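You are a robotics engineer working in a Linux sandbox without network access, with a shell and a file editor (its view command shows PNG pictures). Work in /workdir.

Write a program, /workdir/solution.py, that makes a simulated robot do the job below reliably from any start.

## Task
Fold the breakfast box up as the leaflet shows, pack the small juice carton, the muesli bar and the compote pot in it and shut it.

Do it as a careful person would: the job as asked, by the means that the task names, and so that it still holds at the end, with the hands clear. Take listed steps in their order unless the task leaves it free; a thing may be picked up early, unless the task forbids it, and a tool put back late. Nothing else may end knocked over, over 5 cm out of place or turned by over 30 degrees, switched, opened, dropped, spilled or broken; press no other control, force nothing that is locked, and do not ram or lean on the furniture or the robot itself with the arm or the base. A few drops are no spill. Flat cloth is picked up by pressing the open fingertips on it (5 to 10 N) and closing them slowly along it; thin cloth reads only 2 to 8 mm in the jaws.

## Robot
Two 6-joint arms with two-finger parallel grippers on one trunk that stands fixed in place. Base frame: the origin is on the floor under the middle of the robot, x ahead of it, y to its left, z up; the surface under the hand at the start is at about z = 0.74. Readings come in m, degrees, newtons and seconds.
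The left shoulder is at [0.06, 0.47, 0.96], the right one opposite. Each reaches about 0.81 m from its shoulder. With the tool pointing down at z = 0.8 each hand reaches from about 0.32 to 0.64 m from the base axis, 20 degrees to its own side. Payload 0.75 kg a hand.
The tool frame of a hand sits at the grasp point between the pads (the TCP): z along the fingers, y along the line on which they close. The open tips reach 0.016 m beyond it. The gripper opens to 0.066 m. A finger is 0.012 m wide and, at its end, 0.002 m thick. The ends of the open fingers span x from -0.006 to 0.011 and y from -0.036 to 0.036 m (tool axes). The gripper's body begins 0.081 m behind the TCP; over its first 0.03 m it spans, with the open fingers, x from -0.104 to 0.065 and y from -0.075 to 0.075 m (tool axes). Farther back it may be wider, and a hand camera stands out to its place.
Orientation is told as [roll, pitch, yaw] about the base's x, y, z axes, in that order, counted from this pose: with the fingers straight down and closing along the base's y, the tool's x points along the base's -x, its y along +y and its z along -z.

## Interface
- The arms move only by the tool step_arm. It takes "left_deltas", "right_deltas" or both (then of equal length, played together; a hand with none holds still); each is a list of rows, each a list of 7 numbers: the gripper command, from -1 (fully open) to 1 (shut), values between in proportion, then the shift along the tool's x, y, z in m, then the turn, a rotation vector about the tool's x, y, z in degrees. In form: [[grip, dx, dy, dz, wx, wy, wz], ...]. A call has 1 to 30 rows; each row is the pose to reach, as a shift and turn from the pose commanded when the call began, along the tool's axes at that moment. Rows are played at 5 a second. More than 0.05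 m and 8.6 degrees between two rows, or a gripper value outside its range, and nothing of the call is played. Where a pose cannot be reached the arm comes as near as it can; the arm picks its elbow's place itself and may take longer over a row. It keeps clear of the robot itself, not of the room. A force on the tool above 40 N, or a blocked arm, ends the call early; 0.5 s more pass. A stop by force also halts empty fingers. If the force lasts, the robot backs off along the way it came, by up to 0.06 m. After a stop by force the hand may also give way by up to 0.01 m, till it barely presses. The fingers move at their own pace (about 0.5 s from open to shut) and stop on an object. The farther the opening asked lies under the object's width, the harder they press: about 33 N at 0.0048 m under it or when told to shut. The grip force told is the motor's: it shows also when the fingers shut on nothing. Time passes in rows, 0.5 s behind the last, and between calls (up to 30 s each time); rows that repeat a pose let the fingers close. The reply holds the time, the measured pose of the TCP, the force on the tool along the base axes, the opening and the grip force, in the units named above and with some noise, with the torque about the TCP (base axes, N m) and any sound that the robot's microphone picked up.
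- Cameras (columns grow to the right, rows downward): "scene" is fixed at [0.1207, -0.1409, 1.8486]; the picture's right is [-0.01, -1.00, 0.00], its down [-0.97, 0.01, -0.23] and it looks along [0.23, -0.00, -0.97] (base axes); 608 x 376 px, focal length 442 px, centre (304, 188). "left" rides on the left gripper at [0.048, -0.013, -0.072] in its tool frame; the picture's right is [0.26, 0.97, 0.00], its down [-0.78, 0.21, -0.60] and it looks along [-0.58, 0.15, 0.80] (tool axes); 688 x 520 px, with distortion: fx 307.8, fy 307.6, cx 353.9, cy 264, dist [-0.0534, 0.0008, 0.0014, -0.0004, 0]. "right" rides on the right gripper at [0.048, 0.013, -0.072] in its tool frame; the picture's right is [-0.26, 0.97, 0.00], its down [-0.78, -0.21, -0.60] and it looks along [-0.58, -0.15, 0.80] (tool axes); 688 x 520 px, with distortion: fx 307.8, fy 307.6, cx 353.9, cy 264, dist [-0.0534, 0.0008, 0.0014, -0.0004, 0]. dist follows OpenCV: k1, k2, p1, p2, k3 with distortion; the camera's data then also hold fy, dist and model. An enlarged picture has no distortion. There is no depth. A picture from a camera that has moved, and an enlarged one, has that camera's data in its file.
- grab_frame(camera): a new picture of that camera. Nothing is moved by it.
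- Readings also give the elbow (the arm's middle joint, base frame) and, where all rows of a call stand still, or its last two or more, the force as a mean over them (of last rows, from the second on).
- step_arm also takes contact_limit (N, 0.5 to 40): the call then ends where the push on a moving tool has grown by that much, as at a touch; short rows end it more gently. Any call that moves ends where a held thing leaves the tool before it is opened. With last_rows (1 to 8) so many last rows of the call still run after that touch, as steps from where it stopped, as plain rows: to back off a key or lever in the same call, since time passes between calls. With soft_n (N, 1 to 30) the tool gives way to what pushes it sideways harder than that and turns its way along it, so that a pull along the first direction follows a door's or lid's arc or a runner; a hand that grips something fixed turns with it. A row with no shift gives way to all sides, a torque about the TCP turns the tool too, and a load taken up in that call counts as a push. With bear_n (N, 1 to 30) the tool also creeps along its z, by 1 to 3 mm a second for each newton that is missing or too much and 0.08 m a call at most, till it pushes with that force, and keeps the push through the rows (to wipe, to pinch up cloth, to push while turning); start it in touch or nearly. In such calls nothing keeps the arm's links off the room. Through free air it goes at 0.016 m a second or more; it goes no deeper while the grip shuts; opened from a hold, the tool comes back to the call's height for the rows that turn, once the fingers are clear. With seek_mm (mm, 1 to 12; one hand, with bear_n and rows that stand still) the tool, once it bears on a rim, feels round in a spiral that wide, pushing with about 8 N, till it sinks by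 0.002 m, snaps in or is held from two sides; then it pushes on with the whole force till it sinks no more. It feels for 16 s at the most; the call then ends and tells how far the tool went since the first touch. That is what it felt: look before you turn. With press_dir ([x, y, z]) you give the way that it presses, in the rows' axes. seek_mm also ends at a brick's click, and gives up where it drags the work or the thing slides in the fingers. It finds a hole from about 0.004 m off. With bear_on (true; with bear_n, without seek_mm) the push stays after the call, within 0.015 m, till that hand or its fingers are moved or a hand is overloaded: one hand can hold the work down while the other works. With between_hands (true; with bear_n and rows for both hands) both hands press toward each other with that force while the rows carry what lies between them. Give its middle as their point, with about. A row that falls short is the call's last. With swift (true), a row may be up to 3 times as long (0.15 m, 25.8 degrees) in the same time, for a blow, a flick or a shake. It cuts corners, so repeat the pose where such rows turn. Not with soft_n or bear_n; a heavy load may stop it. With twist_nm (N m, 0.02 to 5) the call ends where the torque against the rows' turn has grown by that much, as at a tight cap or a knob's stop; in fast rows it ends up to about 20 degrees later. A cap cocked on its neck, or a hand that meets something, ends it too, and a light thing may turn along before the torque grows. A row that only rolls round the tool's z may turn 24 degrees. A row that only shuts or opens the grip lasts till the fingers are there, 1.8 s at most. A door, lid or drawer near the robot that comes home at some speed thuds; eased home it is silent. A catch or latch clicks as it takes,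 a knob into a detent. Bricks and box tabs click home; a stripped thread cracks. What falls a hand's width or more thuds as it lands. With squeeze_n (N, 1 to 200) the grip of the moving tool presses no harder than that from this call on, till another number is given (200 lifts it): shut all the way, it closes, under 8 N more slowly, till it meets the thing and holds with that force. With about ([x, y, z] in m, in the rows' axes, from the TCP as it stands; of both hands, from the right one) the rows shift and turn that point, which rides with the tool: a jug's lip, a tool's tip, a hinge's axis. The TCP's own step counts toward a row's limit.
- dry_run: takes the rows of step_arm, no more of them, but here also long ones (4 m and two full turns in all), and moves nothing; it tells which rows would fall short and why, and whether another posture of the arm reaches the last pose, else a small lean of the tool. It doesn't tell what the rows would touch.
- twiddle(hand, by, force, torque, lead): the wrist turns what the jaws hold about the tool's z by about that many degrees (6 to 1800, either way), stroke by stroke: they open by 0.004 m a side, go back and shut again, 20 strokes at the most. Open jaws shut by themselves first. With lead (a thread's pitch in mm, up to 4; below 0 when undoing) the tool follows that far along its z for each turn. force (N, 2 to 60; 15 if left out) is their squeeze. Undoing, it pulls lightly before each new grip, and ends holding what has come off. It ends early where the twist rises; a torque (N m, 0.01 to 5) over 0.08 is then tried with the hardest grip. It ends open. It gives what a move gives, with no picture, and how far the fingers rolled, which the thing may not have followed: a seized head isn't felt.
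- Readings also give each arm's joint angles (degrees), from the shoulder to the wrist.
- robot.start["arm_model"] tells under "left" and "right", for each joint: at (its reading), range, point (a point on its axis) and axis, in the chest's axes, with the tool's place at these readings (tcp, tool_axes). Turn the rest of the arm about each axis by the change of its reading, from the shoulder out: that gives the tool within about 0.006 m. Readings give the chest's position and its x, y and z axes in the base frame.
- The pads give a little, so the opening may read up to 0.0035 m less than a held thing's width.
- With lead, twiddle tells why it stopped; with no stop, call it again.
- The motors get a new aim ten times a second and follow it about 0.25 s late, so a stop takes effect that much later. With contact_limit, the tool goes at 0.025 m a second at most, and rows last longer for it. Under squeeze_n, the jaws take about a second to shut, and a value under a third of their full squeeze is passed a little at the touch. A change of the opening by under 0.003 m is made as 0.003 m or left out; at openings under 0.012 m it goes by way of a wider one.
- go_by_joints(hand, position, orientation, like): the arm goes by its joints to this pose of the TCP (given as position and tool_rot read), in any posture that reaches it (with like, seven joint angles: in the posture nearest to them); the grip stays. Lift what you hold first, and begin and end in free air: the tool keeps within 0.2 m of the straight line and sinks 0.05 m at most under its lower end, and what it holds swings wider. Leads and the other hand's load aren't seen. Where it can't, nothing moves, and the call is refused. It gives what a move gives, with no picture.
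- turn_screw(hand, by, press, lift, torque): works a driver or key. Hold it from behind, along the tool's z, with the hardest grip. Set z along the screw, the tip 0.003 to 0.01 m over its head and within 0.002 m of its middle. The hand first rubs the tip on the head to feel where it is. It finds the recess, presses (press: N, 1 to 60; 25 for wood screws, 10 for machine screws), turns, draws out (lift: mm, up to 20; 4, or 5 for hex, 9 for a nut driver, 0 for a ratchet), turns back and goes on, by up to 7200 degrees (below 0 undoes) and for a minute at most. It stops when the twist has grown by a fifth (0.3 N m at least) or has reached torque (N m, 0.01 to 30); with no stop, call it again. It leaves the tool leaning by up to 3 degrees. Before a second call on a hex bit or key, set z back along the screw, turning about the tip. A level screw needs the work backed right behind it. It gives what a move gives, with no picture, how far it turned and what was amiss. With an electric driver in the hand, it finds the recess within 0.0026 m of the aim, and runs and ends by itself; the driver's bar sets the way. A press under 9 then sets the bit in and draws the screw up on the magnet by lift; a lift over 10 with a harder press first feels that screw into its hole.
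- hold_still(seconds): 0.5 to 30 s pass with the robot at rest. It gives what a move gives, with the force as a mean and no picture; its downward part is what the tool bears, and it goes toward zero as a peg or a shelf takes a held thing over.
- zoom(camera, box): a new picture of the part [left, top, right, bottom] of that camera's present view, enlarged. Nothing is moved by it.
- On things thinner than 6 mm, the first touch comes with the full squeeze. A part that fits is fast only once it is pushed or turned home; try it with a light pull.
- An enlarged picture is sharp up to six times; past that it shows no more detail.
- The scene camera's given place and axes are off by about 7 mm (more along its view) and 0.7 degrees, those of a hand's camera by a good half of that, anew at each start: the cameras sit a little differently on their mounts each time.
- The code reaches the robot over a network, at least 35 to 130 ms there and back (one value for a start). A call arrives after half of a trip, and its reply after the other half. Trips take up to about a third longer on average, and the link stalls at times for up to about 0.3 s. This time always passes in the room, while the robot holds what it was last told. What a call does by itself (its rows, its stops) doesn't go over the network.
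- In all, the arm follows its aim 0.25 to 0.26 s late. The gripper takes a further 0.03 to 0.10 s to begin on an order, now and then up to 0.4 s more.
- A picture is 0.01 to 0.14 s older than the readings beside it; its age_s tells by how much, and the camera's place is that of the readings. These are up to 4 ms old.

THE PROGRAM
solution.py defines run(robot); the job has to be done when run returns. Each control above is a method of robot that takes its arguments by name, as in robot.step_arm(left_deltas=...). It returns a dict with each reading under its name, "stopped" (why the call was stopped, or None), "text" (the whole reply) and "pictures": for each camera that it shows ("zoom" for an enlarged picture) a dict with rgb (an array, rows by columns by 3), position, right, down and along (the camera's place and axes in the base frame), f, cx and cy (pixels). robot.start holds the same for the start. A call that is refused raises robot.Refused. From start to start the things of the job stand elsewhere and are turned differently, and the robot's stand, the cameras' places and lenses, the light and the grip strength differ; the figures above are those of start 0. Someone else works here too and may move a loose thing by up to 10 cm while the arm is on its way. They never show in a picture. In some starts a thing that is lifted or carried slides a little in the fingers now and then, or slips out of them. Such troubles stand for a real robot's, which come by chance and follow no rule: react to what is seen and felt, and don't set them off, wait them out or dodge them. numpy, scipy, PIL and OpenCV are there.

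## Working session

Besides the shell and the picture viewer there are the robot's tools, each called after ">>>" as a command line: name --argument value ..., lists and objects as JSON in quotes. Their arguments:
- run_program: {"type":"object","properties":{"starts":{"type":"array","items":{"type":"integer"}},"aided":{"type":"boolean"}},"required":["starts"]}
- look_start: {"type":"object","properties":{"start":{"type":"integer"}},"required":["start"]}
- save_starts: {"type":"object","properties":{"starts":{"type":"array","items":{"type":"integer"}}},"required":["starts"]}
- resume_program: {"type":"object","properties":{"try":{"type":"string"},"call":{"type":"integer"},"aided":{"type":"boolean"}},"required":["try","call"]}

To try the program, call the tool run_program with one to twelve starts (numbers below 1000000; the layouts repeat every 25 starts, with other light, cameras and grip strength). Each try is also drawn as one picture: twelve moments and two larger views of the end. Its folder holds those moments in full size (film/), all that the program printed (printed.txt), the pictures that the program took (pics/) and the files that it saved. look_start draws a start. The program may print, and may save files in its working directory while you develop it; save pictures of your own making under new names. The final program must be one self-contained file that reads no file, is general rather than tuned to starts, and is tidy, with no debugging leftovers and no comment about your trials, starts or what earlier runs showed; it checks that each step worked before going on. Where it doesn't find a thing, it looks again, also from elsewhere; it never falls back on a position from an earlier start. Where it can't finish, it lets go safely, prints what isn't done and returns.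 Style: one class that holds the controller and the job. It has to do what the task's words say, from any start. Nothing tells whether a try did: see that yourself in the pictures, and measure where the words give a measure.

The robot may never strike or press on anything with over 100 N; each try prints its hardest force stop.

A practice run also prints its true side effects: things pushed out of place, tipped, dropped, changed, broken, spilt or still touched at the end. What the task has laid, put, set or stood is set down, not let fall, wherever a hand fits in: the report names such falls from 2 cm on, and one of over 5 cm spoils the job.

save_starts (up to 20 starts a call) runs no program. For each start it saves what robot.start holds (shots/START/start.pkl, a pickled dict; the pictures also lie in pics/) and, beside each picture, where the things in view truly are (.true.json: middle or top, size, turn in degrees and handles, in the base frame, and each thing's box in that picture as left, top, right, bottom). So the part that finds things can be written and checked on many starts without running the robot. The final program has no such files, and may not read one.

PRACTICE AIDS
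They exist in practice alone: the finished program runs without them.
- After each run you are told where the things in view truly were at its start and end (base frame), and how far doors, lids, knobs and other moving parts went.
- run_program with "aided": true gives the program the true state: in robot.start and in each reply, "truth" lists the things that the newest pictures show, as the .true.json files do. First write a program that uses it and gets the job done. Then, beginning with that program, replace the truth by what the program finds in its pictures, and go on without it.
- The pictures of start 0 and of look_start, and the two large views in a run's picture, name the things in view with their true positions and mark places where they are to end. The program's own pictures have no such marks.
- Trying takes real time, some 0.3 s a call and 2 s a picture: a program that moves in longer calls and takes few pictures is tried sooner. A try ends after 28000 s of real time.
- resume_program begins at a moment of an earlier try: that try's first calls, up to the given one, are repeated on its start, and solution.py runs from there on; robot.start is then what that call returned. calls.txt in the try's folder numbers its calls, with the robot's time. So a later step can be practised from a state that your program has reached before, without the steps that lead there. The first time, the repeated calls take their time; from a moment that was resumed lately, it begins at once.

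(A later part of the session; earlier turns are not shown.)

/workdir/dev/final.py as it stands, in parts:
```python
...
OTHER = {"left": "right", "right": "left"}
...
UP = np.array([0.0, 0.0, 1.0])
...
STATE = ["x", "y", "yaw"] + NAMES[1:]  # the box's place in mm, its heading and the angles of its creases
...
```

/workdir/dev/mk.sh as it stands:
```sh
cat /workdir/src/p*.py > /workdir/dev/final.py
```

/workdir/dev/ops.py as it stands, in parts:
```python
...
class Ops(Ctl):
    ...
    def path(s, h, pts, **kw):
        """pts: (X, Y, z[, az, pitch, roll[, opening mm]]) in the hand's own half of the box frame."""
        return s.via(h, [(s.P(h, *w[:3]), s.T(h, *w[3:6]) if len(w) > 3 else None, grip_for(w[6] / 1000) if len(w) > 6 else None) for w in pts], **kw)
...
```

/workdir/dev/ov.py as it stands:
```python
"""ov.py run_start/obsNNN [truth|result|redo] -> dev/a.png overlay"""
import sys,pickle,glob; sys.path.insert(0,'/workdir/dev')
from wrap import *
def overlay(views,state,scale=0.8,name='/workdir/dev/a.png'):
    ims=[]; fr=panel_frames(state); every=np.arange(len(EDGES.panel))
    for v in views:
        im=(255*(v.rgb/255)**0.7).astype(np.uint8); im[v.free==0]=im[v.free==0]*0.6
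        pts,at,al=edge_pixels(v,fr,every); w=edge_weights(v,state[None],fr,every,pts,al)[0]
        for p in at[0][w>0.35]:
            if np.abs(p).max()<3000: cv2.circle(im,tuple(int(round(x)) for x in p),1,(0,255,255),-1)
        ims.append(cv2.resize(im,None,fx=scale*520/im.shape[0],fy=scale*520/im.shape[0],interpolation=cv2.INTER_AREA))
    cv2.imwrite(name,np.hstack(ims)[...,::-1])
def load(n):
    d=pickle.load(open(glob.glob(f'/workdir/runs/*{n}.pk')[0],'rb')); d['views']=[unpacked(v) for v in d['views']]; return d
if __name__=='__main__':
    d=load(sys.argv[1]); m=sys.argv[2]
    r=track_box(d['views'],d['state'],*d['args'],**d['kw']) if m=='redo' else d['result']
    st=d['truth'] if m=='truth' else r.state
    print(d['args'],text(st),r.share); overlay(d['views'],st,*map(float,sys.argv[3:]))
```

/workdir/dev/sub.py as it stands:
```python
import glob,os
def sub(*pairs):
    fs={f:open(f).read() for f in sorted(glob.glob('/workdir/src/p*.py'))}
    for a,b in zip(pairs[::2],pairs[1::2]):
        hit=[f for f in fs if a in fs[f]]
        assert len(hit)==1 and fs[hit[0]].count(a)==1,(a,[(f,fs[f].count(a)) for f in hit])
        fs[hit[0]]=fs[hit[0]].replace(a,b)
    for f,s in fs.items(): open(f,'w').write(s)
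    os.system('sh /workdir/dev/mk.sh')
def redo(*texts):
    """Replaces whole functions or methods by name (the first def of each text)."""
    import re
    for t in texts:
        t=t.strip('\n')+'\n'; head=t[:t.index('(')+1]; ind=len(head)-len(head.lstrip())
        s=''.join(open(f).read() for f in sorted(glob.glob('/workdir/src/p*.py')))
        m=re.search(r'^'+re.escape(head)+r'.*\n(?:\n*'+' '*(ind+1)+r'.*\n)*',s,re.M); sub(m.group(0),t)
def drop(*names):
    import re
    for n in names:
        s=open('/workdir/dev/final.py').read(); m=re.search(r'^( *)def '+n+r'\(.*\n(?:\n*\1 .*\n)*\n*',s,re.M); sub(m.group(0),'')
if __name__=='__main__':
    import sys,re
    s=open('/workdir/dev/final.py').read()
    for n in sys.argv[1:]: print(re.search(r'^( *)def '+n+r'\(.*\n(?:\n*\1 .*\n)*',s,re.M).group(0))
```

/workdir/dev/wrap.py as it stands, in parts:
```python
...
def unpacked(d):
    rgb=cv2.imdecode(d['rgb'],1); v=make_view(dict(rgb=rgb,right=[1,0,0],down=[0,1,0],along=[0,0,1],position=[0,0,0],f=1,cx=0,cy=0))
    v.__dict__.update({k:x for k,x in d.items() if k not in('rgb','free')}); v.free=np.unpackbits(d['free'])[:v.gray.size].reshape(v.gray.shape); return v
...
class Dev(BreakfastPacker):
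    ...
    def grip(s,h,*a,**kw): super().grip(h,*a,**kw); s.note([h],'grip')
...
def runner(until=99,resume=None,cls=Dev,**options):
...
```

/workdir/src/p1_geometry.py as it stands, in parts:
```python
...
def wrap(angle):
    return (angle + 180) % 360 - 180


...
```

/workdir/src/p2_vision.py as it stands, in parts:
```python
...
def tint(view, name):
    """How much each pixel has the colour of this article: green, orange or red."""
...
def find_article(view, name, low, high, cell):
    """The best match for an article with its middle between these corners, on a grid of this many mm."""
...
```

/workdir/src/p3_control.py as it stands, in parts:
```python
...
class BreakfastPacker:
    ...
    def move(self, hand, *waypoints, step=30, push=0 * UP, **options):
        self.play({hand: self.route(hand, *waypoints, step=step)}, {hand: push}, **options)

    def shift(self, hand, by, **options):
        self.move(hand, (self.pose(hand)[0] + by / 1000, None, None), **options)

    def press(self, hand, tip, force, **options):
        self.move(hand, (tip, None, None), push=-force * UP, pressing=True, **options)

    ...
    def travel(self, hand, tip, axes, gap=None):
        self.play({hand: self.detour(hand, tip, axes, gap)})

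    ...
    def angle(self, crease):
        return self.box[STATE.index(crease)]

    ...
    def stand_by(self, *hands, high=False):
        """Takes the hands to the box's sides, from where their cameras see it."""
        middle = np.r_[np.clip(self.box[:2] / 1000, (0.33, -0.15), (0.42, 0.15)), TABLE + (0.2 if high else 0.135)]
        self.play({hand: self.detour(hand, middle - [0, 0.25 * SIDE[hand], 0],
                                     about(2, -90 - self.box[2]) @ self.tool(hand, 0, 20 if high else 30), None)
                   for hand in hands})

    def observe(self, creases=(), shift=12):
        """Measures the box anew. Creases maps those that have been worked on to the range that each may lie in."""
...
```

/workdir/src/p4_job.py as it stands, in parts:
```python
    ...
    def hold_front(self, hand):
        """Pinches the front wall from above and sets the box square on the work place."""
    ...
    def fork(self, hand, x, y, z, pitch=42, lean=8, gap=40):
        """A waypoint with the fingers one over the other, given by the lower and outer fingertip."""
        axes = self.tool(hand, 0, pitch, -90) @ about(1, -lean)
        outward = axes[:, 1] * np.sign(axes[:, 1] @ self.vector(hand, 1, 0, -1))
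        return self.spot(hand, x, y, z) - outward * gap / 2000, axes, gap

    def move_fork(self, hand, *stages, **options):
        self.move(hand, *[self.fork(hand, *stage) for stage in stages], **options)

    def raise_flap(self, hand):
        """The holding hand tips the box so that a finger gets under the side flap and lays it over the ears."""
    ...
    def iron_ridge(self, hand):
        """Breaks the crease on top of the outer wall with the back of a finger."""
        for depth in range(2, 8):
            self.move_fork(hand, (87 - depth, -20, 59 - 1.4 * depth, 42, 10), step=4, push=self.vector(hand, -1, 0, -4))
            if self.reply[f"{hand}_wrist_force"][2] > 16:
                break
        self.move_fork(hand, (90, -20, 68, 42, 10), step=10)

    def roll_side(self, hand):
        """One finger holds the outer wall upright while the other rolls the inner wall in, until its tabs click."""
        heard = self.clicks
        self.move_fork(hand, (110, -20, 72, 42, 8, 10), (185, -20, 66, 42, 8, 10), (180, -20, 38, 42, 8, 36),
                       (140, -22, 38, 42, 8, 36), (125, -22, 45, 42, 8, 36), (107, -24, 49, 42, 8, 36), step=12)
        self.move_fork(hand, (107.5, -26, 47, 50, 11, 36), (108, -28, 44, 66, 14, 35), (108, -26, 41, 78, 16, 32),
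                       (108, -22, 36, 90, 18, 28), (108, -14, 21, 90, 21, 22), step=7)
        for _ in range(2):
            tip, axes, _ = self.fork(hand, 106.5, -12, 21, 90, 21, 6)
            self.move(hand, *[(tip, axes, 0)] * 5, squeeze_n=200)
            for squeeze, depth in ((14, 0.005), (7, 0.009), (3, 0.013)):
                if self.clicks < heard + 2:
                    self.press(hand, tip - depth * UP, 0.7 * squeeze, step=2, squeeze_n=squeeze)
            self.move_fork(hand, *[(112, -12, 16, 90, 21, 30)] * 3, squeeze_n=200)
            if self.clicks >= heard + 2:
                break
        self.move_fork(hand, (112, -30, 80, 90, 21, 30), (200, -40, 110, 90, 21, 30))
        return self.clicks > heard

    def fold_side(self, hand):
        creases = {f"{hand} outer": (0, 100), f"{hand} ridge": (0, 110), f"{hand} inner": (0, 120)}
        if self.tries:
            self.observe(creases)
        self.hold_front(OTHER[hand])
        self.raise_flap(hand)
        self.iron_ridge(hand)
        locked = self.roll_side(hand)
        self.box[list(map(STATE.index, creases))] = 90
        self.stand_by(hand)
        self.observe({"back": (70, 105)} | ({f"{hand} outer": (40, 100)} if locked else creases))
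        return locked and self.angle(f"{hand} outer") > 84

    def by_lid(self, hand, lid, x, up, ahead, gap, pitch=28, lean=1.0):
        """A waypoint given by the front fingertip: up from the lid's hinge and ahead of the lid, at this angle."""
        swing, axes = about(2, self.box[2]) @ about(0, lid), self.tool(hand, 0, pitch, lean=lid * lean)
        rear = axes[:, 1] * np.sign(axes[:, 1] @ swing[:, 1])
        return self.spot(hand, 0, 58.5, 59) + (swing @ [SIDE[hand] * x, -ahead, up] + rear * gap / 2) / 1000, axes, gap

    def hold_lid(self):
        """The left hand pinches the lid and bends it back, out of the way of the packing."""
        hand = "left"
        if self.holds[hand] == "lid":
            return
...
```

```bash
cd /workdir; cut -c1-130 runs/066_start14/log.txt | sed 's/^\. //'
```

```text
#6 fold_ear left back try 0 call 332 t 487
333 hold_front:9 R(60,-61,80)e(0,-1,0)F(5,-4,3)w40/0 front87 back82
334 hold_front:10 R(39,-59,34)e(-1,1,1)F(7,-6,4)w40/0
335 hold_front:11 R(39,-58,32)e(-1,0,-1)F(2,-2,4)w40/0
336 hold_front:12grip R(40,-57,32)e(0,1,-1)F(3,-3,4)w0.8/33 x381 front89
337 hold_front:16 R(38,-60,33)e(-2,-1,0)F(-9,7,-7)w0.8/33 x387 y1 yaw-89
338 hold_front:17 R(39,-59,32)e(-1,0,0)F(0,1,13)w0.8/33
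O 23 (388,2,-89) front90 back81 Lfe-7 Lbe-6 Rfe3 share 0.93 u0.3 err (0,-1,0)
342 fold_ear:16 L(-179,98,28)e(1,-1,1)F(-3,-9,4)w0.0/26
343 fold_ear:18 L(-74,58,30)e(0,-1,-1)F(-7,-6,5)w0.0/26 back65 Lbe159
345 fold_ear:20 L(-171,36,39)e(-1,-1,-1)F(5,9,-9)w0.0/26 Lbe88
346 stand_by:3 L(-251,6,134)e(-1,2,-1)F(2,8,-6)w0.0/26
O 24 (389,2,-90) front90 back64 Lfe-6 Lbe86 Rfe3 share 0.94 u1.1 err (0,-1,1) ?Lbe
#7 fold_ear left front try 0 call 349 t 513
350 fold_ear:16 L(-181,-102,24)e(-2,-3,-4)F(0,3,3)w0.0/26 Lbe86 Lwing2 Rwing2
351 fold_ear:18 L(-78,-42,27)e(-4,6,-2)F(-5,-4,5)w0.0/26 Lfe159 Lbe88
353 fold_ear:20 L(-170,-24,29)e(0,0,0)F(4,7,-9)w0.0/26 Lfe88
354 stand_by:3 L(-251,3,134)e(-2,0,-1)F(1,8,-6)w0.0/26
O 25 (389,2,-90) front90 back64 Lfe88 Lbe86 Rfe3 Rwing3 share 0.94 u1.9 err (1,-1,1) BAD Lfe+23
#8 erect_back left try 0 call 357 t 527
358 erect_back:6 L(-201,139,120)e(-1,0,0)F(-2,-10,4)w0.0/25 Lwing0
359 erect_back:7 L(-119,137,120)e(1,-2,0)F(-4,-11,4)w0.0/26
360 erect_back:8 L(-122,54,124)e(-2,2,-1)F(3,11,-7)w0.0/25 front92 back92 lid4 Lwing7
361 erect_back:9 L(-122,89,124)e(-2,-1,-1)F(-3,-10,4)w0.0/26 front90 back86 lid2 Lwing2
362 erect_back:10 L(-202,90,124)e(-2,0,-1)F(2,11,-7)w0.0/26 Rwing0
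363 stand_by:3 L(-251,0,135)e(-1,0,0)F(2,9,-6)w0.0/26
O 26 (389,2,-90) front90 back86 Lfe88 Lbe86 Rfe3 share 0.92 u0.6 err (0,-1,1)
#9 fold_side left try 0 call 366 t 541
367 raise_flap:3 L(-249,-21,54)e(0,-1,-1)F(1,3,4)w40/0 Lbe86
368 raise_flap:4 L(-226,-21,20)e(-1,-1,-1)F(-3,-6,5)w40/0 Lbe88
369 settle:9 L(-225,-20,21)e(0,0,0)F(-1,-4,0)w40/0
370 raise_flap:8 R(42,-57,39)e(0,1,-1)F(-9,8,-5)w0.8/33 x390
371 raise_flap:9 L(-179,-19,55)e(-1,1,-1)F(-2,-1,-8)w64/0 Louter7 Lridge3 Linner3
372 raise_flap:10 R(40,-56,34)e(0,2,1)F(8,-7,4)w0.8/33 y-2 Louter14 Lridge7 Linner6
373 raise_flap:11 R(41,-56,32)e(1,2,0)F(2,-1,12)w0.8/33
374 raise_flap:12 L(-74,-18,86)e(3,2,5)F(3,2,7)w40/0 Lfe90 Lbe90 Louter90 Lridge48 Linner11
375 iron_ridge:3 L(-71,-19,72)e(1,1,1)F(-7,-4,10)w39/0 Lbe98 Lridge91 Linner14
376 iron_ridge:3 L(-70,-18,71)e(0,2,2)F(-9,-7,13)w39/0 Lfe98 Linner18
377 iron_ridge:3 L(-69,-18,71)e(1,2,3)F(-11,-6,14)w39/0 Lfe104 Lridge93 Linner16
378 iron_ridge:3 L(-68,-18,70)e(0,2,4)F(-11,-7,15)w39/0 Lridge95
379 iron_ridge:3 L(-67,-17,70)e(1,3,4)F(-12,-7,18)w39/0 Lridge96 Linner12
380 iron_ridge:6 L(-76,-20,84)e(1,0,1)F(7,7,-6)w40/0 Lfe89 Lbe89 Louter81 Lridge70 Linner8
381 roll_side:3 L(-95,-23,64)e(0,1,2)F(-7,-6,5)w36/0 Louter86 Lridge53 Linner6
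382 roll_side:5 L(-94,-15,21)e(3,-1,0)F(4,1,6)w23/1 Louter90 Lridge103 Linner56
383 roll_side:9 L(-100,-13,21)e(4,-1,0)F(12,5,-4)w5/33 x392 yaw-91 Lridge78 Linner102
! 384 heard: click, click
384 roll_side:12 L(-100,-13,20)e(4,-1,4)F(-5,-4,22)w6/15 Lridge88 Linner92
385 roll_side:13 L(-98,-12,16)e(-1,0,0)F(-9,-6,1)w30/0
386 roll_side:16 L(-184,-40,111)e(1,0,1)F(9,6,-3)w30/0
387 stand_by:3 L(-251,2,132)e(-1,-1,-3)F(1,1,2)w30/0
O 27 (393,-2,-91) front90 back87 Lfe90 Lbe86 Lwing3 Louter90 Lridge90 Linner92 share 0.92 u0.5 err (0,0,1) ?Louter
#10 <lambda>  try 0 call 390 t 583
END 11 <lambda>  (392,-3,-91) front90 back87 Lfe90 Lbe86 Lwing3 Louter90 Lridge90 Linner92 t 583 real 313
```

```bash
cd /workdir; cat > solution.py <<'E'
import sys; sys.path.insert(0,'/workdir/dev')
import wrap, numpy as np
run = wrap.runner(resume='066_start14/10', lean_on_truth=True, max_tries=2)
E
python dev/ov.py 066_start14/obs025 redo 1.0
```

```text
({'front': (45, 110), 'left front ear': (0, 130)}, 12) (390,1,-89) front89 back63 Lfe111 Lbe86 Rfe3 Rbe4 Rwing3 0.9372797409277075
```

View /workdir/dev/a.png

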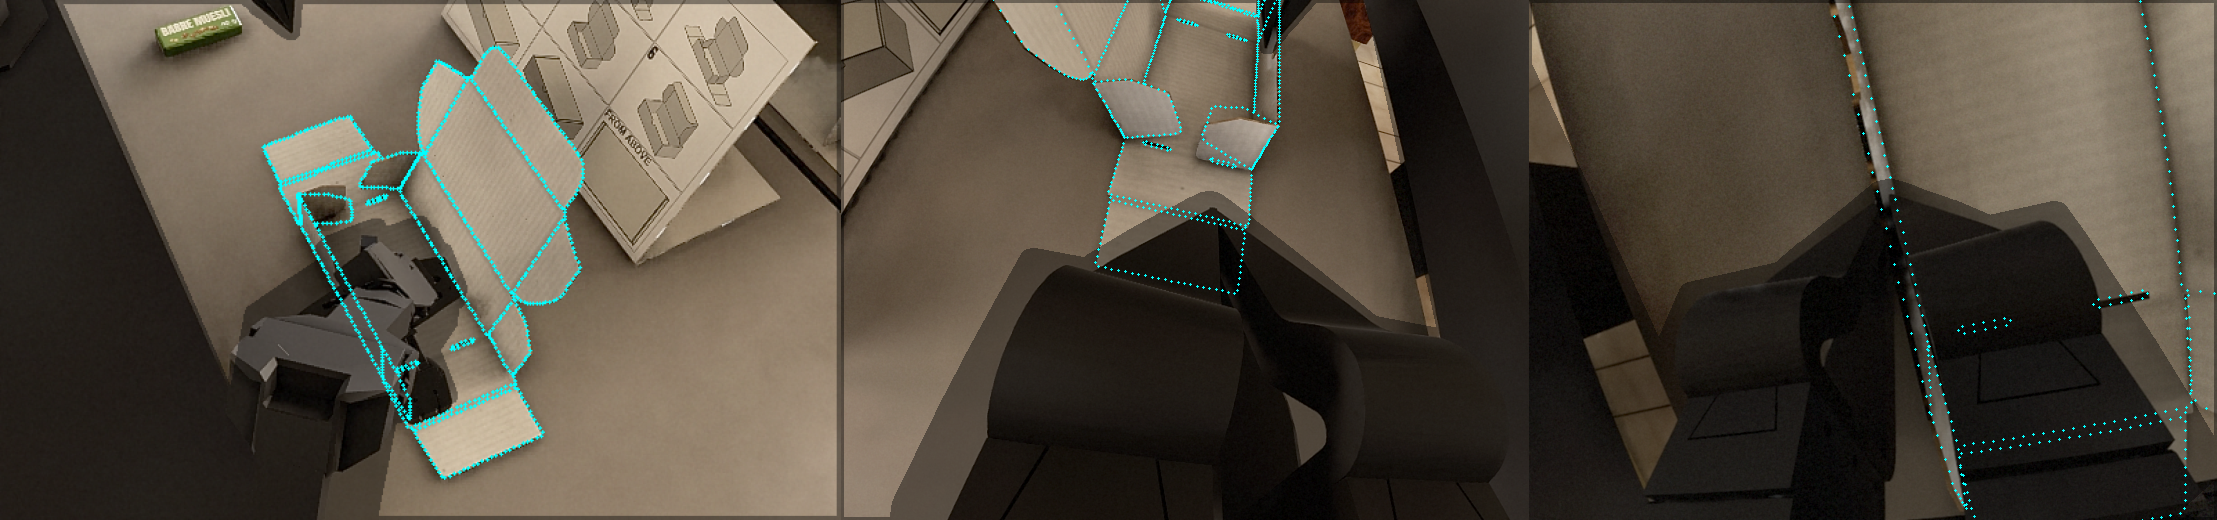

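>>> resume_program --try "066_start14" --call 390 --aided true

```text
start 14: the program ran to its end; ended at 733 s after 100 calls; force stops 1, the hardest at 40 N; side effects: takeaway front is still touched; picture: runs/067_start14/film.png
truly, at the start (base frame, m): breakfast box middle [0.292, 0.058, 0.741], turned -88.0 degrees; small juice carton middle [0.486, -0.257, 0.756], turned 114.0 degrees; breakfast box inside top [0.296, 0.058, 0.742], turned -88.0 degrees; muesli bar middle [0.459, 0.269, 0.749], turned 77.0 degrees; compote pot middle [0.666, -0.156, 0.757], turned 39.0 degrees; breakfast box right outer wall middle [0.297, -0.077, 0.741], turned to 0.0 degrees (shut 90.0, open 0.0); breakfast box right wall top middle [0.298, -0.108, 0.741], turned to 0.0 degrees (shut 90.0, open 0.0); breakfast box left outer wall middle [0.288, 0.193, 0.741], turned to 0.0 degrees (shut 90.0, open 0.0); breakfast box right inner wall middle [0.299, -0.139, 0.741], turned to 0.0 degrees (shut 90.0, open 0.0); breakfast box right front ear middle [0.211, -0.074, 0.741], turned to -0.0 degrees (shut 90.0, open 0.0); breakfast box left back ear middle [0.374, 0.19, 0.741], turned to 0.0 degrees (shut 90.0, open 0.0); breakfast box left wall top middle [0.287, 0.224, 0.741], turned to 0.0 degrees (shut 90.0, open 0.0); breakfast box left inner wall middle [0.286, 0.255, 0.741], turned to 0.0 degrees (shut 90.0, open 0.0); breakfast box right back ear middle [0.383, -0.069, 0.741], turned to 0.0 degrees (shut 90.0, open 0.0); breakfast box left front ear middle [0.202, 0.184, 0.741], turned to -0.0 degrees (shut 90.0, open 0.0); breakfast box back wall middle [0.38, 0.061, 0.741], turned to -0.0 degrees (shut 90.0, open 0.0)
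truly, at the end (base frame, m): breakfast box middle [0.358, -0.02, 0.741], turned -90.0 degrees; breakfast box inside top [0.362, -0.02, 0.742], turned -90.0 degrees; muesli bar middle [0.329, 0.422, 0.749], turned 0.0 degrees; compote pot middle [0.45, -0.485, 0.757], turned 12.0 degrees; breakfast box front wall middle [0.299, -0.02, 0.77], turned to 89.7 degrees (shut 90.0, open 0.0); breakfast box left front ear middle [0.326, 0.084, 0.769], turned to 89.5 degrees (shut 90.0, open 0.0); breakfast box left inner wall middle [0.358, 0.081, 0.771], turned to 91.8 degrees (shut 90.0, open 0.0); breakfast box left wall top middle [0.358, 0.084, 0.799], turned to 88.2 degrees (shut 90.0, open 0.0); breakfast box left outer wall middle [0.358, 0.086, 0.77], turned to 89.6 degrees (shut 90.0, open 0.0); breakfast box left back ear middle [0.391, 0.083, 0.768], turned to 89.5 degrees (shut 90.0, open 0.0); breakfast box back wall middle [0.416, -0.02, 0.77], turned to 90.5 degrees (shut 90.0, open 0.0); breakfast box lid middle [0.415, -0.02, 0.856], turned to 0.6 degrees (shut 90.0, open 0.0); breakfast box left lid wing middle [0.415, 0.099, 0.858], turned to 1.4 degrees (shut 90.0, open 0.0); breakfast box right front ear middle [0.325, -0.124, 0.769], turned to 89.5 degrees (shut 90.0, open 0.0); breakfast box right lid wing middle [0.415, -0.14, 0.858], turned to 0.2 degrees (shut 90.0, open 0.0); breakfast box right inner wall middle [0.358, -0.121, 0.77], turned to 85.5 degrees (shut 90.0, open 0.0)
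truly, parts that move: breakfast box right outer wall turns from 90 (shut) to 0 (open) degrees: 0 at the start, 0 to 90.7 on the way, 89.6 at the end; breakfast box right wall top turns from 90 (shut) to 0 (open) degrees: 0 at the start, 0 to 102.9 on the way, 94.5 at the end; breakfast box left outer wall turns from 90 (shut) to 0 (open) degrees: 0 at the start, 0 to 90.8 on the way, 89.6 at the end; breakfast box right inner wall turns from 90 (shut) to 0 (open) degrees: 0 at the start, 0 to 107.2 on the way, 85.5 at the end; breakfast box right front ear turns from 90 (shut) to 0 (open) degrees: -0 at the start, -0 to 165.4 on the way, 89.5 at the end; breakfast box left back ear turns from 90 (shut) to 0 (open) degrees: 0 at the start, -5.7 to 159.2 on the way, 89.5 at the end; breakfast box left wall top turns from 90 (shut) to 0 (open) degrees: 0 at the start, 0 to 102.9 on the way, 88.2 at the end; breakfast box left inner wall turns from 90 (shut) to 0 (open) degrees: 0 at the start, 0 to 102.2 on the way, 91.8 at the end
Trouble: stopped in row 2 (right hand): the force on the tool passed its limit at 40 N (the readings are from after the stop); the commanded pose is now the measured one
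END fold_side right
```

```bash
cd /workdir; cut -c1-130 runs/067_start14/log.txt | sed 's/^\. //' | grep -v -E "stand_by|let_go"
```

```text
#10 fold_ear right back try 0 call 390 t 583
O 28 (393,-2,-90) front91 back87 Lfe90 Lbe90 Louter90 Lridge88 Linner92 share 0.92 u0.4 err (0,0,0) ?front
398 hold_front:9 L(-59,-58,81)e(1,0,1)F(-6,-3,3)w40/0
399 hold_front:10 L(-40,-58,34)e(0,0,1)F(-5,-4,4)w40/0
400 hold_front:11 L(-38,-58,34)e(2,0,1)F(1,0,3)w40/0
401 hold_front:12grip L(-39,-59,33)e(1,-1,0)F(-5,-4,3)w0.8/32
402 hold_front:16 L(-39,-58,33)e(1,1,0)F(9,8,-6)w0.8/33 x390 y0
403 hold_front:17 L(-39,-58,33)e(1,1,1)F(-1,1,12)w0.8/33
O 29 (391,1,-90) front90 back87 Lfe90 Lbe90 Louter90 Lridge88 Linner92 Rfe4 share 0.91 u0.4 err (0,0,0)
407 fold_ear:16 R(186,83,27)e(1,-2,-1)F(4,-8,3)w0.0/26
408 fold_ear:18 R(73,47,28)e(0,-1,0)F(6,-6,6)w0.0/26 back88 Rbe164
410 fold_ear:20 R(169,24,27)e(-1,0,-2)F(-4,8,-10)w0.0/26 Rbe91
O 30 (391,1,-90) front90 back88 Lfe90 Lbe90 Louter90 Lridge88 Linner92 Rbe91 share 0.85 u1.3 err (4,0,0) BAD x+4 ?Rbe
#11 fold_ear right front try 0 call 414 t 614
415 fold_ear:16 R(183,-87,27)e(-1,-2,0)F(0,2,4)w0.0/26 tuck-2
416 fold_ear:18 R(78,-43,28)e(4,5,0)F(4,-5,5)w0.0/26 Rfe165
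418 fold_ear:20 R(170,-25,29)e(0,-1,0)F(-4,7,-9)w0.0/26 Rfe92
O 31 (391,0,-90) front90 back88 Lfe90 Lbe90 Louter90 Lridge88 Linner92 Rfe92 Rbe92 share 0.92 u1.5 err (0,-1,0)
#12 erect_back right try 0 call 422 t 628
#13 fold_side right try 0 call 422 t 628
423 raise_flap:3 R(250,-20,54)e(2,0,-1)F(0,4,2)w40/0
424 raise_flap:4 R(225,-20,20)e(1,0,-1)F(3,-6,6)w40/0
425 raise_flap:8 L(-42,-59,39)e(0,0,-2)F(9,8,-7)w0.8/33
426 raise_flap:9 R(180,-19,55)e(2,1,-1)F(2,-1,-8)w64/0 Router6 Rridge3 Rinner3
427 raise_flap:10 L(-40,-59,34)e(0,1,2)F(-8,-6,4)w0.8/33 Router14 Rridge7 Rinner6
428 raise_flap:11 L(-40,-59,33)e(0,2,0)F(-1,1,13)w0.8/33
429 raise_flap:12 R(76,-18,84)e(0,2,3)F(-1,2,7)w40/0 Router86 Rridge63 Rinner12
430 iron_ridge:3 R(73,-18,71)e(1,2,0)F(7,-4,12)w39/0 Rbe94 Router84 Rridge76 Rinner39
431 iron_ridge:3 R(70,-18,71)e(-1,2,1)F(5,-4,11)w39/0 Rbe101 Router86 Rridge83 Rinner29
432 iron_ridge:3 R(70,-18,70)e(0,2,2)F(2,-1,12)w39/0 Rridge86 Rinner26
433 iron_ridge:3 R(68,-18,70)e(-1,2,3)F(2,-4,12)w39/0 Rbe105 Router88 Rridge89 Rinner22
434 iron_ridge:3 R(67,-18,70)e(-1,2,4)F(4,-1,14)w38/0 Rbe107 Rridge91 Rinner18
435 iron_ridge:3 R(66,-17,69)e(-1,3,5)F(9,-6,16)w39/0 Rfe97 Rbe109 Router91 Rridge94 Rinner15
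436 iron_ridge:6 R(78,-18,83)e(1,2,0)F(-6,6,-7)w40/0 Rfe92 Rbe91 Router78 Rridge66 Rinner22
437 roll_side:3 R(97,-22,63)e(3,2,0)F(6,-5,5)w36/0 Router85 Rridge50 Rinner18
438 roll_side:5 R(95,-15,23)e(-2,-1,2)F(-3,1,5)w22/0 Router90 Rridge103 Rinner56
439 roll_side:9 R(100,-12,23)e(-3,0,2)F(-11,5,-2)w5/33 x393 y2 yaw-89 Rfe90 Rbe90 Rridge73 Rinner107
! 440 heard: click, click
440 roll_side:12 R(100,-12,21)e(-3,0,5)F(3,-3,24)w6/15 Rridge89 Rinner92
! 441 stopped in row 2 (right hand): the force on the tool passed its limit at 40 N (the readings are from after the stop); the co
441 roll_side:13STOP L(-41,-57,33)e(0,0,0)F(2,2,1)w0.8/32 R(106,-14,10)e(0,0,0)F(-2,2,0)w30/0
X RuntimeError stopped in row 2 (right hand): the force on the tool passed its limit at 40 N (the readings are from ['fold_side:14
445 withdraw:8 R(95,-37,121)e(-2,1,8)F(0,-1,-7)w46/0 back91
449 withdraw:8 L(-70,-55,137)e(2,1,9)F(0,0,-7)w17/0
#13 fold_side right try 1 call 451 t 674
O 32 (392,2,-90) front90 back90 Lfe90 Lbe90 Louter90 Lridge88 Linner92 Rfe90 Rbe90 Router90 Rridge89 Rinner92 share 0.93 u3.9 err 
455 hold_front:9 L(-61,-61,80)e(-1,-2,0)F(1,0,3)w40/0
456 hold_front:10 L(-41,-60,32)e(-1,-1,-1)F(-7,-5,5)w40/0
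457 hold_front:11 L(-41,-60,32)e(-1,-1,-1)F(-5,-4,3)w40/0
458 hold_front:12grip L(-41,-60,33)e(-1,-2,0)F(-7,-6,3)w0.8/33 x388
459 hold_front:16 L(-42,-58,32)e(-2,0,-1)F(9,7,-6)w0.8/33 x357 y-18
460 hold_front:17 L(-42,-58,32)e(-2,0,0)F(0,0,10)w0.8/33
O 33 (358,-18,-90) front90 back90 Lfe90 Lbe90 Lwing3 Louter90 Lridge88 Linner92 Rfe90 Rbe92 Router90 Rridge89 Rinner92 share 0.89 
464 raise_flap:3 R(249,-21,54)e(0,-1,-1)F(0,3,4)w40/0 Rbe92
465 raise_flap:4 R(225,-19,20)e(1,1,-1)F(2,-6,5)w40/0 Rbe90
466 raise_flap:8 L(-44,-58,39)e(-2,0,-1)F(9,7,-6)w0.8/33 y-16
467 raise_flap:9 R(179,-19,56)e(0,1,0)F(1,0,-8)w64/0
468 raise_flap:10 L(-38,-57,33)e(0,1,1)F(-9,-6,5)w0.8/33 y-20
469 raise_flap:11 L(-39,-57,32)e(0,2,0)F(0,1,14)w0.8/33
470 raise_flap:12 R(77,-21,81)e(1,-1,0)F(-2,2,4)w40/0
471 iron_ridge:3 R(73,-21,71)e(1,-1,0)F(10,-9,16)w39/0 Rridge95 Rinner85
472 iron_ridge:6 R(77,-21,82)e(0,-1,-1)F(-6,6,-9)w40/0
473 roll_side:3 R(96,-24,62)e(1,0,0)F(5,-4,1)w36/0
474 roll_side:5 R(97,-14,21)e(0,0,0)F(-1,1,4)w22/0
475 roll_side:9 R(104,-12,19)e(1,0,-2)F(-9,4,-1)w5/33 x359
476 roll_side:12 R(105,-12,18)e(1,0,2)F(7,-5,23)w6/15
477 roll_side:12 R(105,-12,12)e(1,0,0)F(2,-2,14)w6/9
478 roll_side:12 R(105,-12,10)e(1,0,2)F(5,-4,12)w6/4
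479 roll_side:13 R(99,-13,12)e(2,-1,-4)F(1,-2,-7)w30/0
480 roll_side:9 R(105,-15,13)e(2,-3,-8)F(-9,4,-5)w5/33
481 roll_side:12 R(106,-16,12)e(2,-4,-4)F(2,-2,15)w6/15 yaw-91
482 roll_side:12 R(105,-16,11)e(2,-4,-1)F(5,-5,14)w6/8
483 roll_side:12 R(105,-15,10)e(1,-3,2)F(9,-8,17)w6/4
484 roll_side:13 R(100,-14,13)e(3,-2,-3)F(6,-3,0)w30/0
485 roll_side:16 R(184,-39,112)e(-1,1,2)F(-9,5,-3)w30/0
O 34 (359,-19,-90) front90 back90 Lfe90 Lbe90 Louter90 Lridge88 Linner92 Rfe90 Rbe92 Router90 Rridge58 Rinner86 share 0.90 u4.2 er
END 14 fold_side right (358,-20,-90) front90 back90 Lfe90 Lbe90 Louter90 Lridge88 Linner92 Rfe90 Rbe92 Router90 Rridge58 Rinner86 
```

```bash
cd /workdir/dev; python - <<'E'
from sub import *
redo('''
    def roll_side(self, hand):
        """One finger holds the outer wall upright while the other rolls the inner wall in."""
        self.move_fork(hand, (185, -20, 66, 42, 8, 10), (180, -20, 38, 42, 8, 36), (140, -22, 38, 42, 8, 36),
                       (125, -22, 45, 42, 8, 36), (107, -24, 49, 42, 8, 36), step=12)
        self.move_fork(hand, (107.5, -26, 47, 50, 11, 36), (108, -28, 44, 66, 14, 35), (108, -26, 41, 78, 16, 32),
                       (108, -22, 36, 90, 18, 28), (108, -14, 21, 90, 21, 22), step=7)

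    def lock_side(self, hand):
        """Pinches the double wall and draws it down until both its tabs have clicked into the floor."""
        tip, axes, _ = self.fork(hand, 106.5, -12, 21, 90, 21, 6)
        for _ in range(2):
            self.move(hand, *[(tip, axes, 0)] * 5, squeeze_n=200)
            for squeeze, depth in ((14, 0.005), (7, 0.009), (3, 0.013)):
                if self.clicks < 2:
                    self.press(hand, tip - depth * UP, 0.7 * squeeze, step=2, squeeze_n=squeeze)
            self.shift(hand, UP)
            self.grip(hand, 26, squeeze=14)
            if self.clicks >= 2:
                break
            self.move(hand, (tip + 0.008 * UP, None, None))
        self.move_fork(hand, (114, -30, 80, 90, 21, 26), (200, -40, 110, 90, 21, 26), squeeze_n=200)
''','''
    def fold_side(self, hand):
        outer, ridge, inner = (f"{hand} {part}" for part in ("outer", "ridge", "inner"))
        if self.tries:
            self.observe({outer: (0, 100), ridge: (0, 110), inner: (0, 120)})
        if self.angle(outer) < 85:
            self.clicks = 0
            self.hold_front(OTHER[hand])
            self.raise_flap(hand)
            self.iron_ridge(hand)
            self.roll_side(hand)
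            self.lock_side(hand)
        elif self.clicks < 2:
            self.travel(hand, *self.fork(hand, 125, -30, 85, 90, 21, 56))
            self.move_fork(hand, (120, -14, 24, 90, 21, 56), (108, -14, 21, 90, 21, 22), step=12)
            self.lock_side(hand)
        self.box[[STATE.index(crease) for crease in (outer, ridge, inner)]] = 90
        self.stand_by(hand)
        if self.clicks < 2 - self.tries // 2:
            return False
        self.observe({"back": (70, 105), outer: (40, 100)})
        return self.angle(outer) >= 85
''')
sub('''        self.move_fork(hand, (90, -20, 68, 42, 10), step=10)
''','''        self.move_fork(hand, (90, -20, 68, 42, 10), (110, -20, 72, 42, 8, 10), step=10)
''')
E
cd ..; cat > solution.py <<'E'
import sys; sys.path.insert(0,'/workdir/dev')
import wrap, numpy as np
run = wrap.runner(resume='067_start14/13', lean_on_truth=True, max_tries=2)
E
```

```text
(no output)
```

>>> resume_program --try "067_start14" --call 422 --aided true

```text
start 14: the program ran to its end; ended at 882 s after 169 calls; force stops 0; side effects: none; picture: runs/068_start14/film.png
truly, at the start (base frame, m): breakfast box middle [0.292, 0.058, 0.741], turned -88.0 degrees; small juice carton middle [0.486, -0.257, 0.756], turned 114.0 degrees; breakfast box inside top [0.296, 0.058, 0.742], turned -88.0 degrees; muesli bar middle [0.459, 0.269, 0.749], turned 77.0 degrees; compote pot middle [0.666, -0.156, 0.757], turned 39.0 degrees; breakfast box right outer wall middle [0.297, -0.077, 0.741], turned to 0.0 degrees (shut 90.0, open 0.0); breakfast box right wall top middle [0.298, -0.108, 0.741], turned to 0.0 degrees (shut 90.0, open 0.0); breakfast box left outer wall middle [0.288, 0.193, 0.741], turned to 0.0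 degrees (shut 90.0, open 0.0); breakfast box right inner wall middle [0.299, -0.139, 0.741], turned to 0.0 degrees (shut 90.0, open 0.0); breakfast box right front ear middle [0.211, -0.074, 0.741], turned to -0.0 degrees (shut 90.0, open 0.0); breakfast box left back ear middle [0.374, 0.19, 0.741], turned to 0.0 degrees (shut 90.0, open 0.0); breakfast box left wall top middle [0.287, 0.224, 0.741], turned to 0.0 degrees (shut 90.0, open 0.0); breakfast box left inner wall middle [0.286, 0.255, 0.741], turned to 0.0 degrees (shut 90.0, open 0.0); breakfast box right back ear middle [0.383, -0.069, 0.741], turned to 0.0 degrees (shut 90.0, open 0.0); breakfast box left front ear middle [0.202, 0.184, 0.741], turned to -0.0 degrees (shut 90.0, open 0.0); breakfast box back wall middle [0.38, 0.061, 0.741], turned to -0.0 degrees (shut 90.0, open 0.0)
truly, at the end (base frame, m): breakfast box middle [0.352, -0.015, 0.741], turned -91.0 degrees; small juice carton middle [0.325, -0.48, 0.756], turned 0.0 degrees; breakfast box inside top [0.356, -0.015, 0.742], turned -91.0 degrees; muesli bar middle [0.383, 0.02, 0.751], turned 90.0 degrees; compote pot middle [0.45, -0.485, 0.757], turned 12.0 degrees
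truly, parts that move: breakfast box right outer wall turns from 90 (shut) to 0 (open) degrees: 0 at the start, 0 to 90.9 on the way, 89.6 at the end; breakfast box right wall top turns from 90 (shut) to 0 (open) degrees: 0 at the start, 0 to 102.8 on the way, 95.9 at the end; breakfast box left outer wall turns from 90 (shut) to 0 (open) degrees: 0 at the start, 0 to 89.6 on the way, 89.6 at the end; breakfast box right inner wall turns from 90 (shut) to 0 (open) degrees: 0 at the start, 0 to 104.2 on the way, 84.2 at the end; breakfast box right front ear turns from 90 (shut) to 0 (open) degrees: -0 at the start, -0 to 165.4 on the way, 89.5 at the end; breakfast box left back ear turns from 90 (shut) to 0 (open) degrees: 0 at the start, 0 to 89.5 on the way, 89.5 at the end; breakfast box left wall top turns from 90 (shut) to 0 (open) degrees: 0 at the start, 0 to 88.4 on the way, 88.1 at the end; breakfast box left inner wall turns from 90 (shut) to 0 (open) degrees: 0 at the start, 0 to 92 on the way, 91.7 at the end
Trouble: the juice is not where it was seen
Trouble: the juice is not in sight
END pack juice
```

```bash
cd /workdir; cat > dev/lg.sh <<'E'
# lg.sh run_start first last : log lines between call numbers
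awk -v a=$2 -v b=$3 '$1=="."||$1=="!"{n=$2} n>=a&&n<=b' /workdir/runs/*$1/log.txt | sed -E 's/^\. //; s/ (Lfe|Lbe|Rfe|Rbe|Louter|Router|Lridge|Rridge|Linner|Rinner)(88|89|90|91|92)//g; s/w0.0\/[0-9]+//g' | grep -v -E "stand_by|rest:|go_to_look" | cut -c1-170
E
sh dev/lg.sh 068_start14 436 600
```

```text
436 iron_ridge:6 R(107,-20,77)e(0,0,2)F(-6,7,-5)w10/0 Router50 Rridge72 Rinner20
437 roll_side:2 R(97,-23,62)e(2,1,-1)F(6,-6,3)w36/0 Router85 Rridge52 Rinner15
438 roll_side:4 R(95,-16,23)e(-2,-2,2)F(-2,0,5)w23/0 Rridge103 Rinner55
439 lock_side:4 R(100,-13,22)e(-3,-1,1)F(-11,6,0)w5/33 x392 y2 Rridge76 Rinner104
! 440 heard: click, click
440 lock_side:7 R(100,-13,21)e(-3,-1,5)F(5,-4,24)w6/15
441 lock_side:8 R(101,-15,21)e(0,-1,-1)F(9,-5,0)w6/15
442 lock_side:9grip R(101,-14,22)e(1,0,0)F(9,-5,2)w26/0
443 lock_side:13 R(187,-40,110)e(0,0,0)F(-8,5,-3)w26/0
O 32 (393,3,-89) front90 back89 Router56 share 0.90 u0.4 err (-2,-1,0) ?Router
#13 fold_side right try 1 call 448 t 671
O 33 (393,3,-89) front90 back89 share 0.92 u4.1 err (-1,-1,0) BAD Rridge-32 ?Router
O 34 (393,3,-89) front90 back89 share 0.92 u0.5 err (-2,-2,0) ?Router
#14 bend_tuck  try 0 call 456 t 675
457 let_go:1 L(-40,-57,33)e(0,1,1)F(-7,-6,3)w0.8/34
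458 let_go:2grip L(-39,-57,33)e(1,0,0)F(-4,-2,3)w40/0 y0
459 let_go:4 L(-65,-56,82)e(0,1,1)F(8,7,-5)w40/0 tuck0
O 35 (392,1,-90) front89 back89 share 0.96 u0.4 err (0,-1,0) ?front
464 hold_front:9 R(61,-59,81)e(1,0,1)F(7,-6,3)w40/0
465 hold_front:10 R(40,-59,34)e(0,0,1)F(7,-6,4)w40/0
466 hold_front:11 R(38,-57,35)e(-2,1,2)F(-2,2,4)w40/0
467 hold_front:12grip R(39,-57,35)e(-1,1,2)F(1,-1,4)w0.8/33
468 hold_front:16 R(40,-56,35)e(0,2,2)F(-8,7,-5)w0.8/33 x360 y-21 yaw-91
469 hold_front:17 R(40,-57,35)e(0,2,2)F(4,-1,18)w0.8/33 x358
O 36 (359,-20,-90) front90 back89 Lwing3 share 0.90 u0.5 err (0,-1,0)
473 hold_lid:7 L(-174,58,136)e(1,-2,-3)F(-4,-8,4)w50/0
474 hold_lid:8 L(-72,58,103)e(0,-1,-1)F(-6,-8,4)w50/0
475 hold_lid:9grip L(-72,61,103)e(0,2,-1)F(-3,-5,2)w0.8/33
476 hold_lid:13 L(-73,102,76)e(-1,2,0)F(-5,-13,5)w0.8/34 lid-64
478 hold_lid:13 L(-73,85,95)e(-1,1,-1)F(7,13,-1)w0.8/33 lid-34
480 let_go:1 R(39,-58,35)e(0,0,0)F(4,-2,-3)w0.8/32
481 let_go:2grip R(38,-58,35)e(-1,0,1)F(-1,1,-3)w40/0
482 let_go:4 R(65,-57,84)e(1,1,0)F(-8,6,-6)w40/0 back90
O 37 (359,-19,-90) front90 back90 lid-33 share 0.93 u0.7 err (0,-1,0) BAD tuck+59
487 bend_tuck:10 R(141,161,190)e(1,0,1)F(6,-17,0)
488 bend_tuck:11 R(42,86,158)e(2,5,6)F(-1,4,7) x347 y-19 yaw-93 tuck126
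489 bend_tuck:12 R(42,133,196)e(2,1,1)F(8,-16,-1) x349 lid-31 tuck64
490 bend_tuck:13 R(194,133,194)e(2,0,-1)F(-3,14,-2)
O 38 (351,-18,-92) front90 back90 lid-31 tuck64 share 0.92 u0.7 err (0,1,0)
#15 bend_wings  try 0 call 494 t 736
495 bend_wings:11 R(166,133,80)e(0,-1,1)F(2,-11,4)w66/0
496 bend_wings:13 R(74,96,107)e(9,7,-2)F(8,-12,4)w3/34 x358 y-13 lid-33 Rwing172
497 bend_wings:8grip L(-77,92,96)e(-5,4,0)F(2,7,-6)w30/0 y-11
498 bend_wings:9 L(-166,131,81)e(-1,-3,2)F(-3,-13,5)w66/0 x355 y-6
499 bend_wings:13 L(-71,95,108)e(-7,5,-1)F(-8,-12,5)w6/33 y-8 Lwing172
500 bend_wings:17 R(113,82,111)e(1,0,-3)F(-5,10,-8)w27/0 x352 y-14 Rwing102
501 bend_wings:19 R(185,82,112)e(0,-1,-1)F(-2,6,-8)w27/0
502 pin:2 R(87,-31,99)e(-1,1,-1)F(3,-2,4) yaw-91
503 pin:3 R(89,-33,64)e(1,-1,-2)F(4,-3,6)
504 settle:9 R(88,-33,65)e(0,-1,-1)F(3,-3,4)
505 pin:5 R(88,-33,60)e(0,-1,0)F(5,-5,20) Rridge96 Rinner84
506 bend_wings:17 L(-113,83,112)e(-1,0,-2)F(6,13,-6)w27/0 Lwing103
507 bend_wings:19 L(-186,82,112)e(-1,-1,-2)F(4,11,-8)w27/0
508 let_go:1 R(87,-32,60)e(-1,1,0)F(-1,2,-1)
509 let_go:2grip R(87,-32,60)e(-1,1,0)F(0,2,-2)
510 let_go:4 R(127,-39,97)e(0,1,1)F(-5,6,-6)
O 39 (353,-14,-91) front91 back90 lid-34 tuck65 Lwing103 Rwing102 Rridge96 Rinner84 share 0.96 u1.4 err (0,-1,0) ?lid ?tuck
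#16 place_box  try 0 call 514 t 769
#17 pack bar try 0 call 514 t 769
A 40 left bar 0.95 (327,422) ('err', '(-2,-1)', 0, 0.74, 0)
A 41 left bar 0.93 (327,422) ('err', '(-2,-1)', 0, 0.74, 0)
521 pick_up:18 L(-436,-36,32)e(0,-1,-1)F(-1,-4,3)w66/0
522 pick_up:20 L(-436,-36,4)e(0,-1,0)F(0,2,5)w66/0
523 pick_up:22grip L(-435,-36,3)e(0,-1,-1)F(0,1,2)w38/8
525 pick_up:26 L(-436,-36,4)e(-1,-1,0)F(0,-3,-1)w38/8
526 pick_up:26 L(-436,-34,15)e(0,1,1)F(0,-2,-8)w38/9
527 pick_up:26 L(-434,-35,51)e(2,0,1)F(0,-2,-9)w38/9
O 42 (353,-14,-91) front90 back90 lid-34 tuck64 Lwing101 Rwing102 Rridge96 Rinner84 share 0.95 u0.3 err (0,-1,0)
531 pack:5 L(-250,-30,93)e(0,0,1)F(0,1,-6)w38/9
532 pack:6 L(-36,23,82)e(-1,1,0)F(-12,-7,2)w38/9
533 pack:9 L(-35,31,22)e(0,0,0)F(-12,-6,4)w38/9
534 pack:10 L(-34,31,14)e(1,0,2)F(1,0,3)w38/8
535 pack:11grip L(-33,31,13)e(2,0,1)F(1,0,3)w48/0
536 pack:13 L(-35,24,79)e(0,-1,-3)F(1,0,-7)w48/0
537 pack:14 L(-33,-34,100)e(2,-4,-2)F(13,6,-4)w48/0
A 43 left bar 0.87 (382,18) ('err', '(-1,-2)', 0, 0.742, 0)
539 pack:17 L(-229,-30,102)e(1,0,0)F(8,5,-3)w48/0
#18 pack juice try 0 call 540 t 811
A 44 right juice 0.25 (327,-478) ('err', '(2,2)', 0, 0.74, 0)
X RuntimeError the juice is not where it was seen ['pack:1155', 'pick_up:1101']
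544 let_go:1 L(-250,-8,132)e(0,-1,-1)F(0,3,3)w48/0
545 let_go:2grip L(-250,-8,132)e(0,-2,-2)F(0,3,3)w64/0
546 let_go:4 L(-311,-10,166)e(0,0,-1)F(2,-1,-7)w64/0
547 withdraw:8 L(-311,-10,191)e(0,-1,0)F(1,-1,-6)w64/0
548 let_go:1 R(466,-14,164)e(0,0,0)F(0,-4,-2)w66/0
549 let_go:2grip R(466,-14,164)e(0,0,0)F(1,-4,-3)w66/0
550 let_go:4 R(466,-16,232)e(0,-1,-2)F(-1,0,-6)w66/0
551 withdraw:8 R(466,-16,256)e(0,-1,-1)F(0,1,-5)w66/0
#18 pack juice try 1 call 553 t 828
A 45 scene juice 0.03 (701,-531) ('err', '(376,-51)', 66, 0.74, 0)
A 46 right juice 0.03 (668,-570) ('err', '(343,-90)', 34, 0.74, 0)
A 47 right juice 0.26 (323,-477) ('err', '(-2,3)', 2, 0.74, 0)
A 48 right juice 0.04 (425,-660) ('err', '(100,-180)', 8, 0.74, 0)
A 49 right juice 0.38 (362,-483) ('err', '(37,-3)', -76, 0.74, 0)
A 50 left juice 0.05 (803,-333) ('err', '(478,147)', 32, 0.74, 0)
A 51 left juice 0.02 (716,597) ('err', '(391,1077)', -72, 0.74, 0)
A 52 left juice 0.03 (479,597) ('err', '(154,1077)', 68, 0.74, 0)
A 53 left juice 0.06 (734,597) ('err', '(409,1077)', 64, 0.74, 0)
X RuntimeError the juice is not in sight ['pack:1155', 'pick_up:1090']
582 let_go:1 L(-503,-92,189)e(0,0,-2)F(-1,-6,-4)w64/0
583 let_go:2grip L(-503,-92,189)e(-1,0,-2)F(-1,-6,-4)w64/0
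584 let_go:4 L(-504,-94,259)e(-1,-2,0)F(0,0,-6)w64/0
585 withdraw:8 L(-505,-96,285)e(0,-2,0)F(1,1,-6)w64/0
586 let_go:1 R(477,-74,188)e(1,0,-2)F(1,-7,-4)w66/0
587 let_go:2grip R(477,-74,188)e(1,0,-2)F(0,-6,-4)w66/0
588 let_go:4 R(477,-74,259)e(-1,0,1)F(0,1,-6)w66/0
589 withdraw:8 R(477,-74,285)e(0,0,0)F(0,1,-7)w66/0
END 19 pack juice (352,-15,-91) front90 back90 lid-34 tuck64 Lwing103 Rwing102 Rridge96 Rinner84 t 882 real 600
```

```bash
cd /workdir; cat > dev/av.py <<'E'
"""av.py run/artNNN ... -> picture + tint"""
from ov import *
ims=[]
for n in sys.argv[1:]:
    d=pickle.load(open(glob.glob(f'/workdir/runs/*{n}.pk')[0],'rb')); v=unpacked(d['view']); r=find_article(v,d['name'],*d['args']); print(n,d['name'],round(r.score,2),r.place.round(3),d['truth']['centre'])
    im=(255*(v.rgb/255)**0.7).astype(np.uint8); t=(tint(v,d['name'])*255).astype(np.uint8)[...,None].repeat(3,2); t[v.free==0]=60
    ims.append(cv2.resize(np.vstack([im,t]),(500,740),interpolation=cv2.INTER_AREA))
cv2.imwrite('/workdir/dev/a.png',np.hstack(ims)[...,::-1])
E
cd dev; python av.py 068_start14/art044 068_start14/art045 068_start14/art049 065_start14/art007
```

```text
068_start14/art044 juice 0.25 [ 0.327 -0.478] [0.325, -0.48, 0.756]
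068_start14/art045 juice 0.03 [ 0.701 -0.531] [0.325, -0.48, 0.756]
068_start14/art049 juice 0.38 [ 0.362 -0.483] [0.325, -0.48, 0.756]
065_start14/art007 juice 0.82 [ 0.486 -0.255] [0.486, -0.257, 0.756]
```

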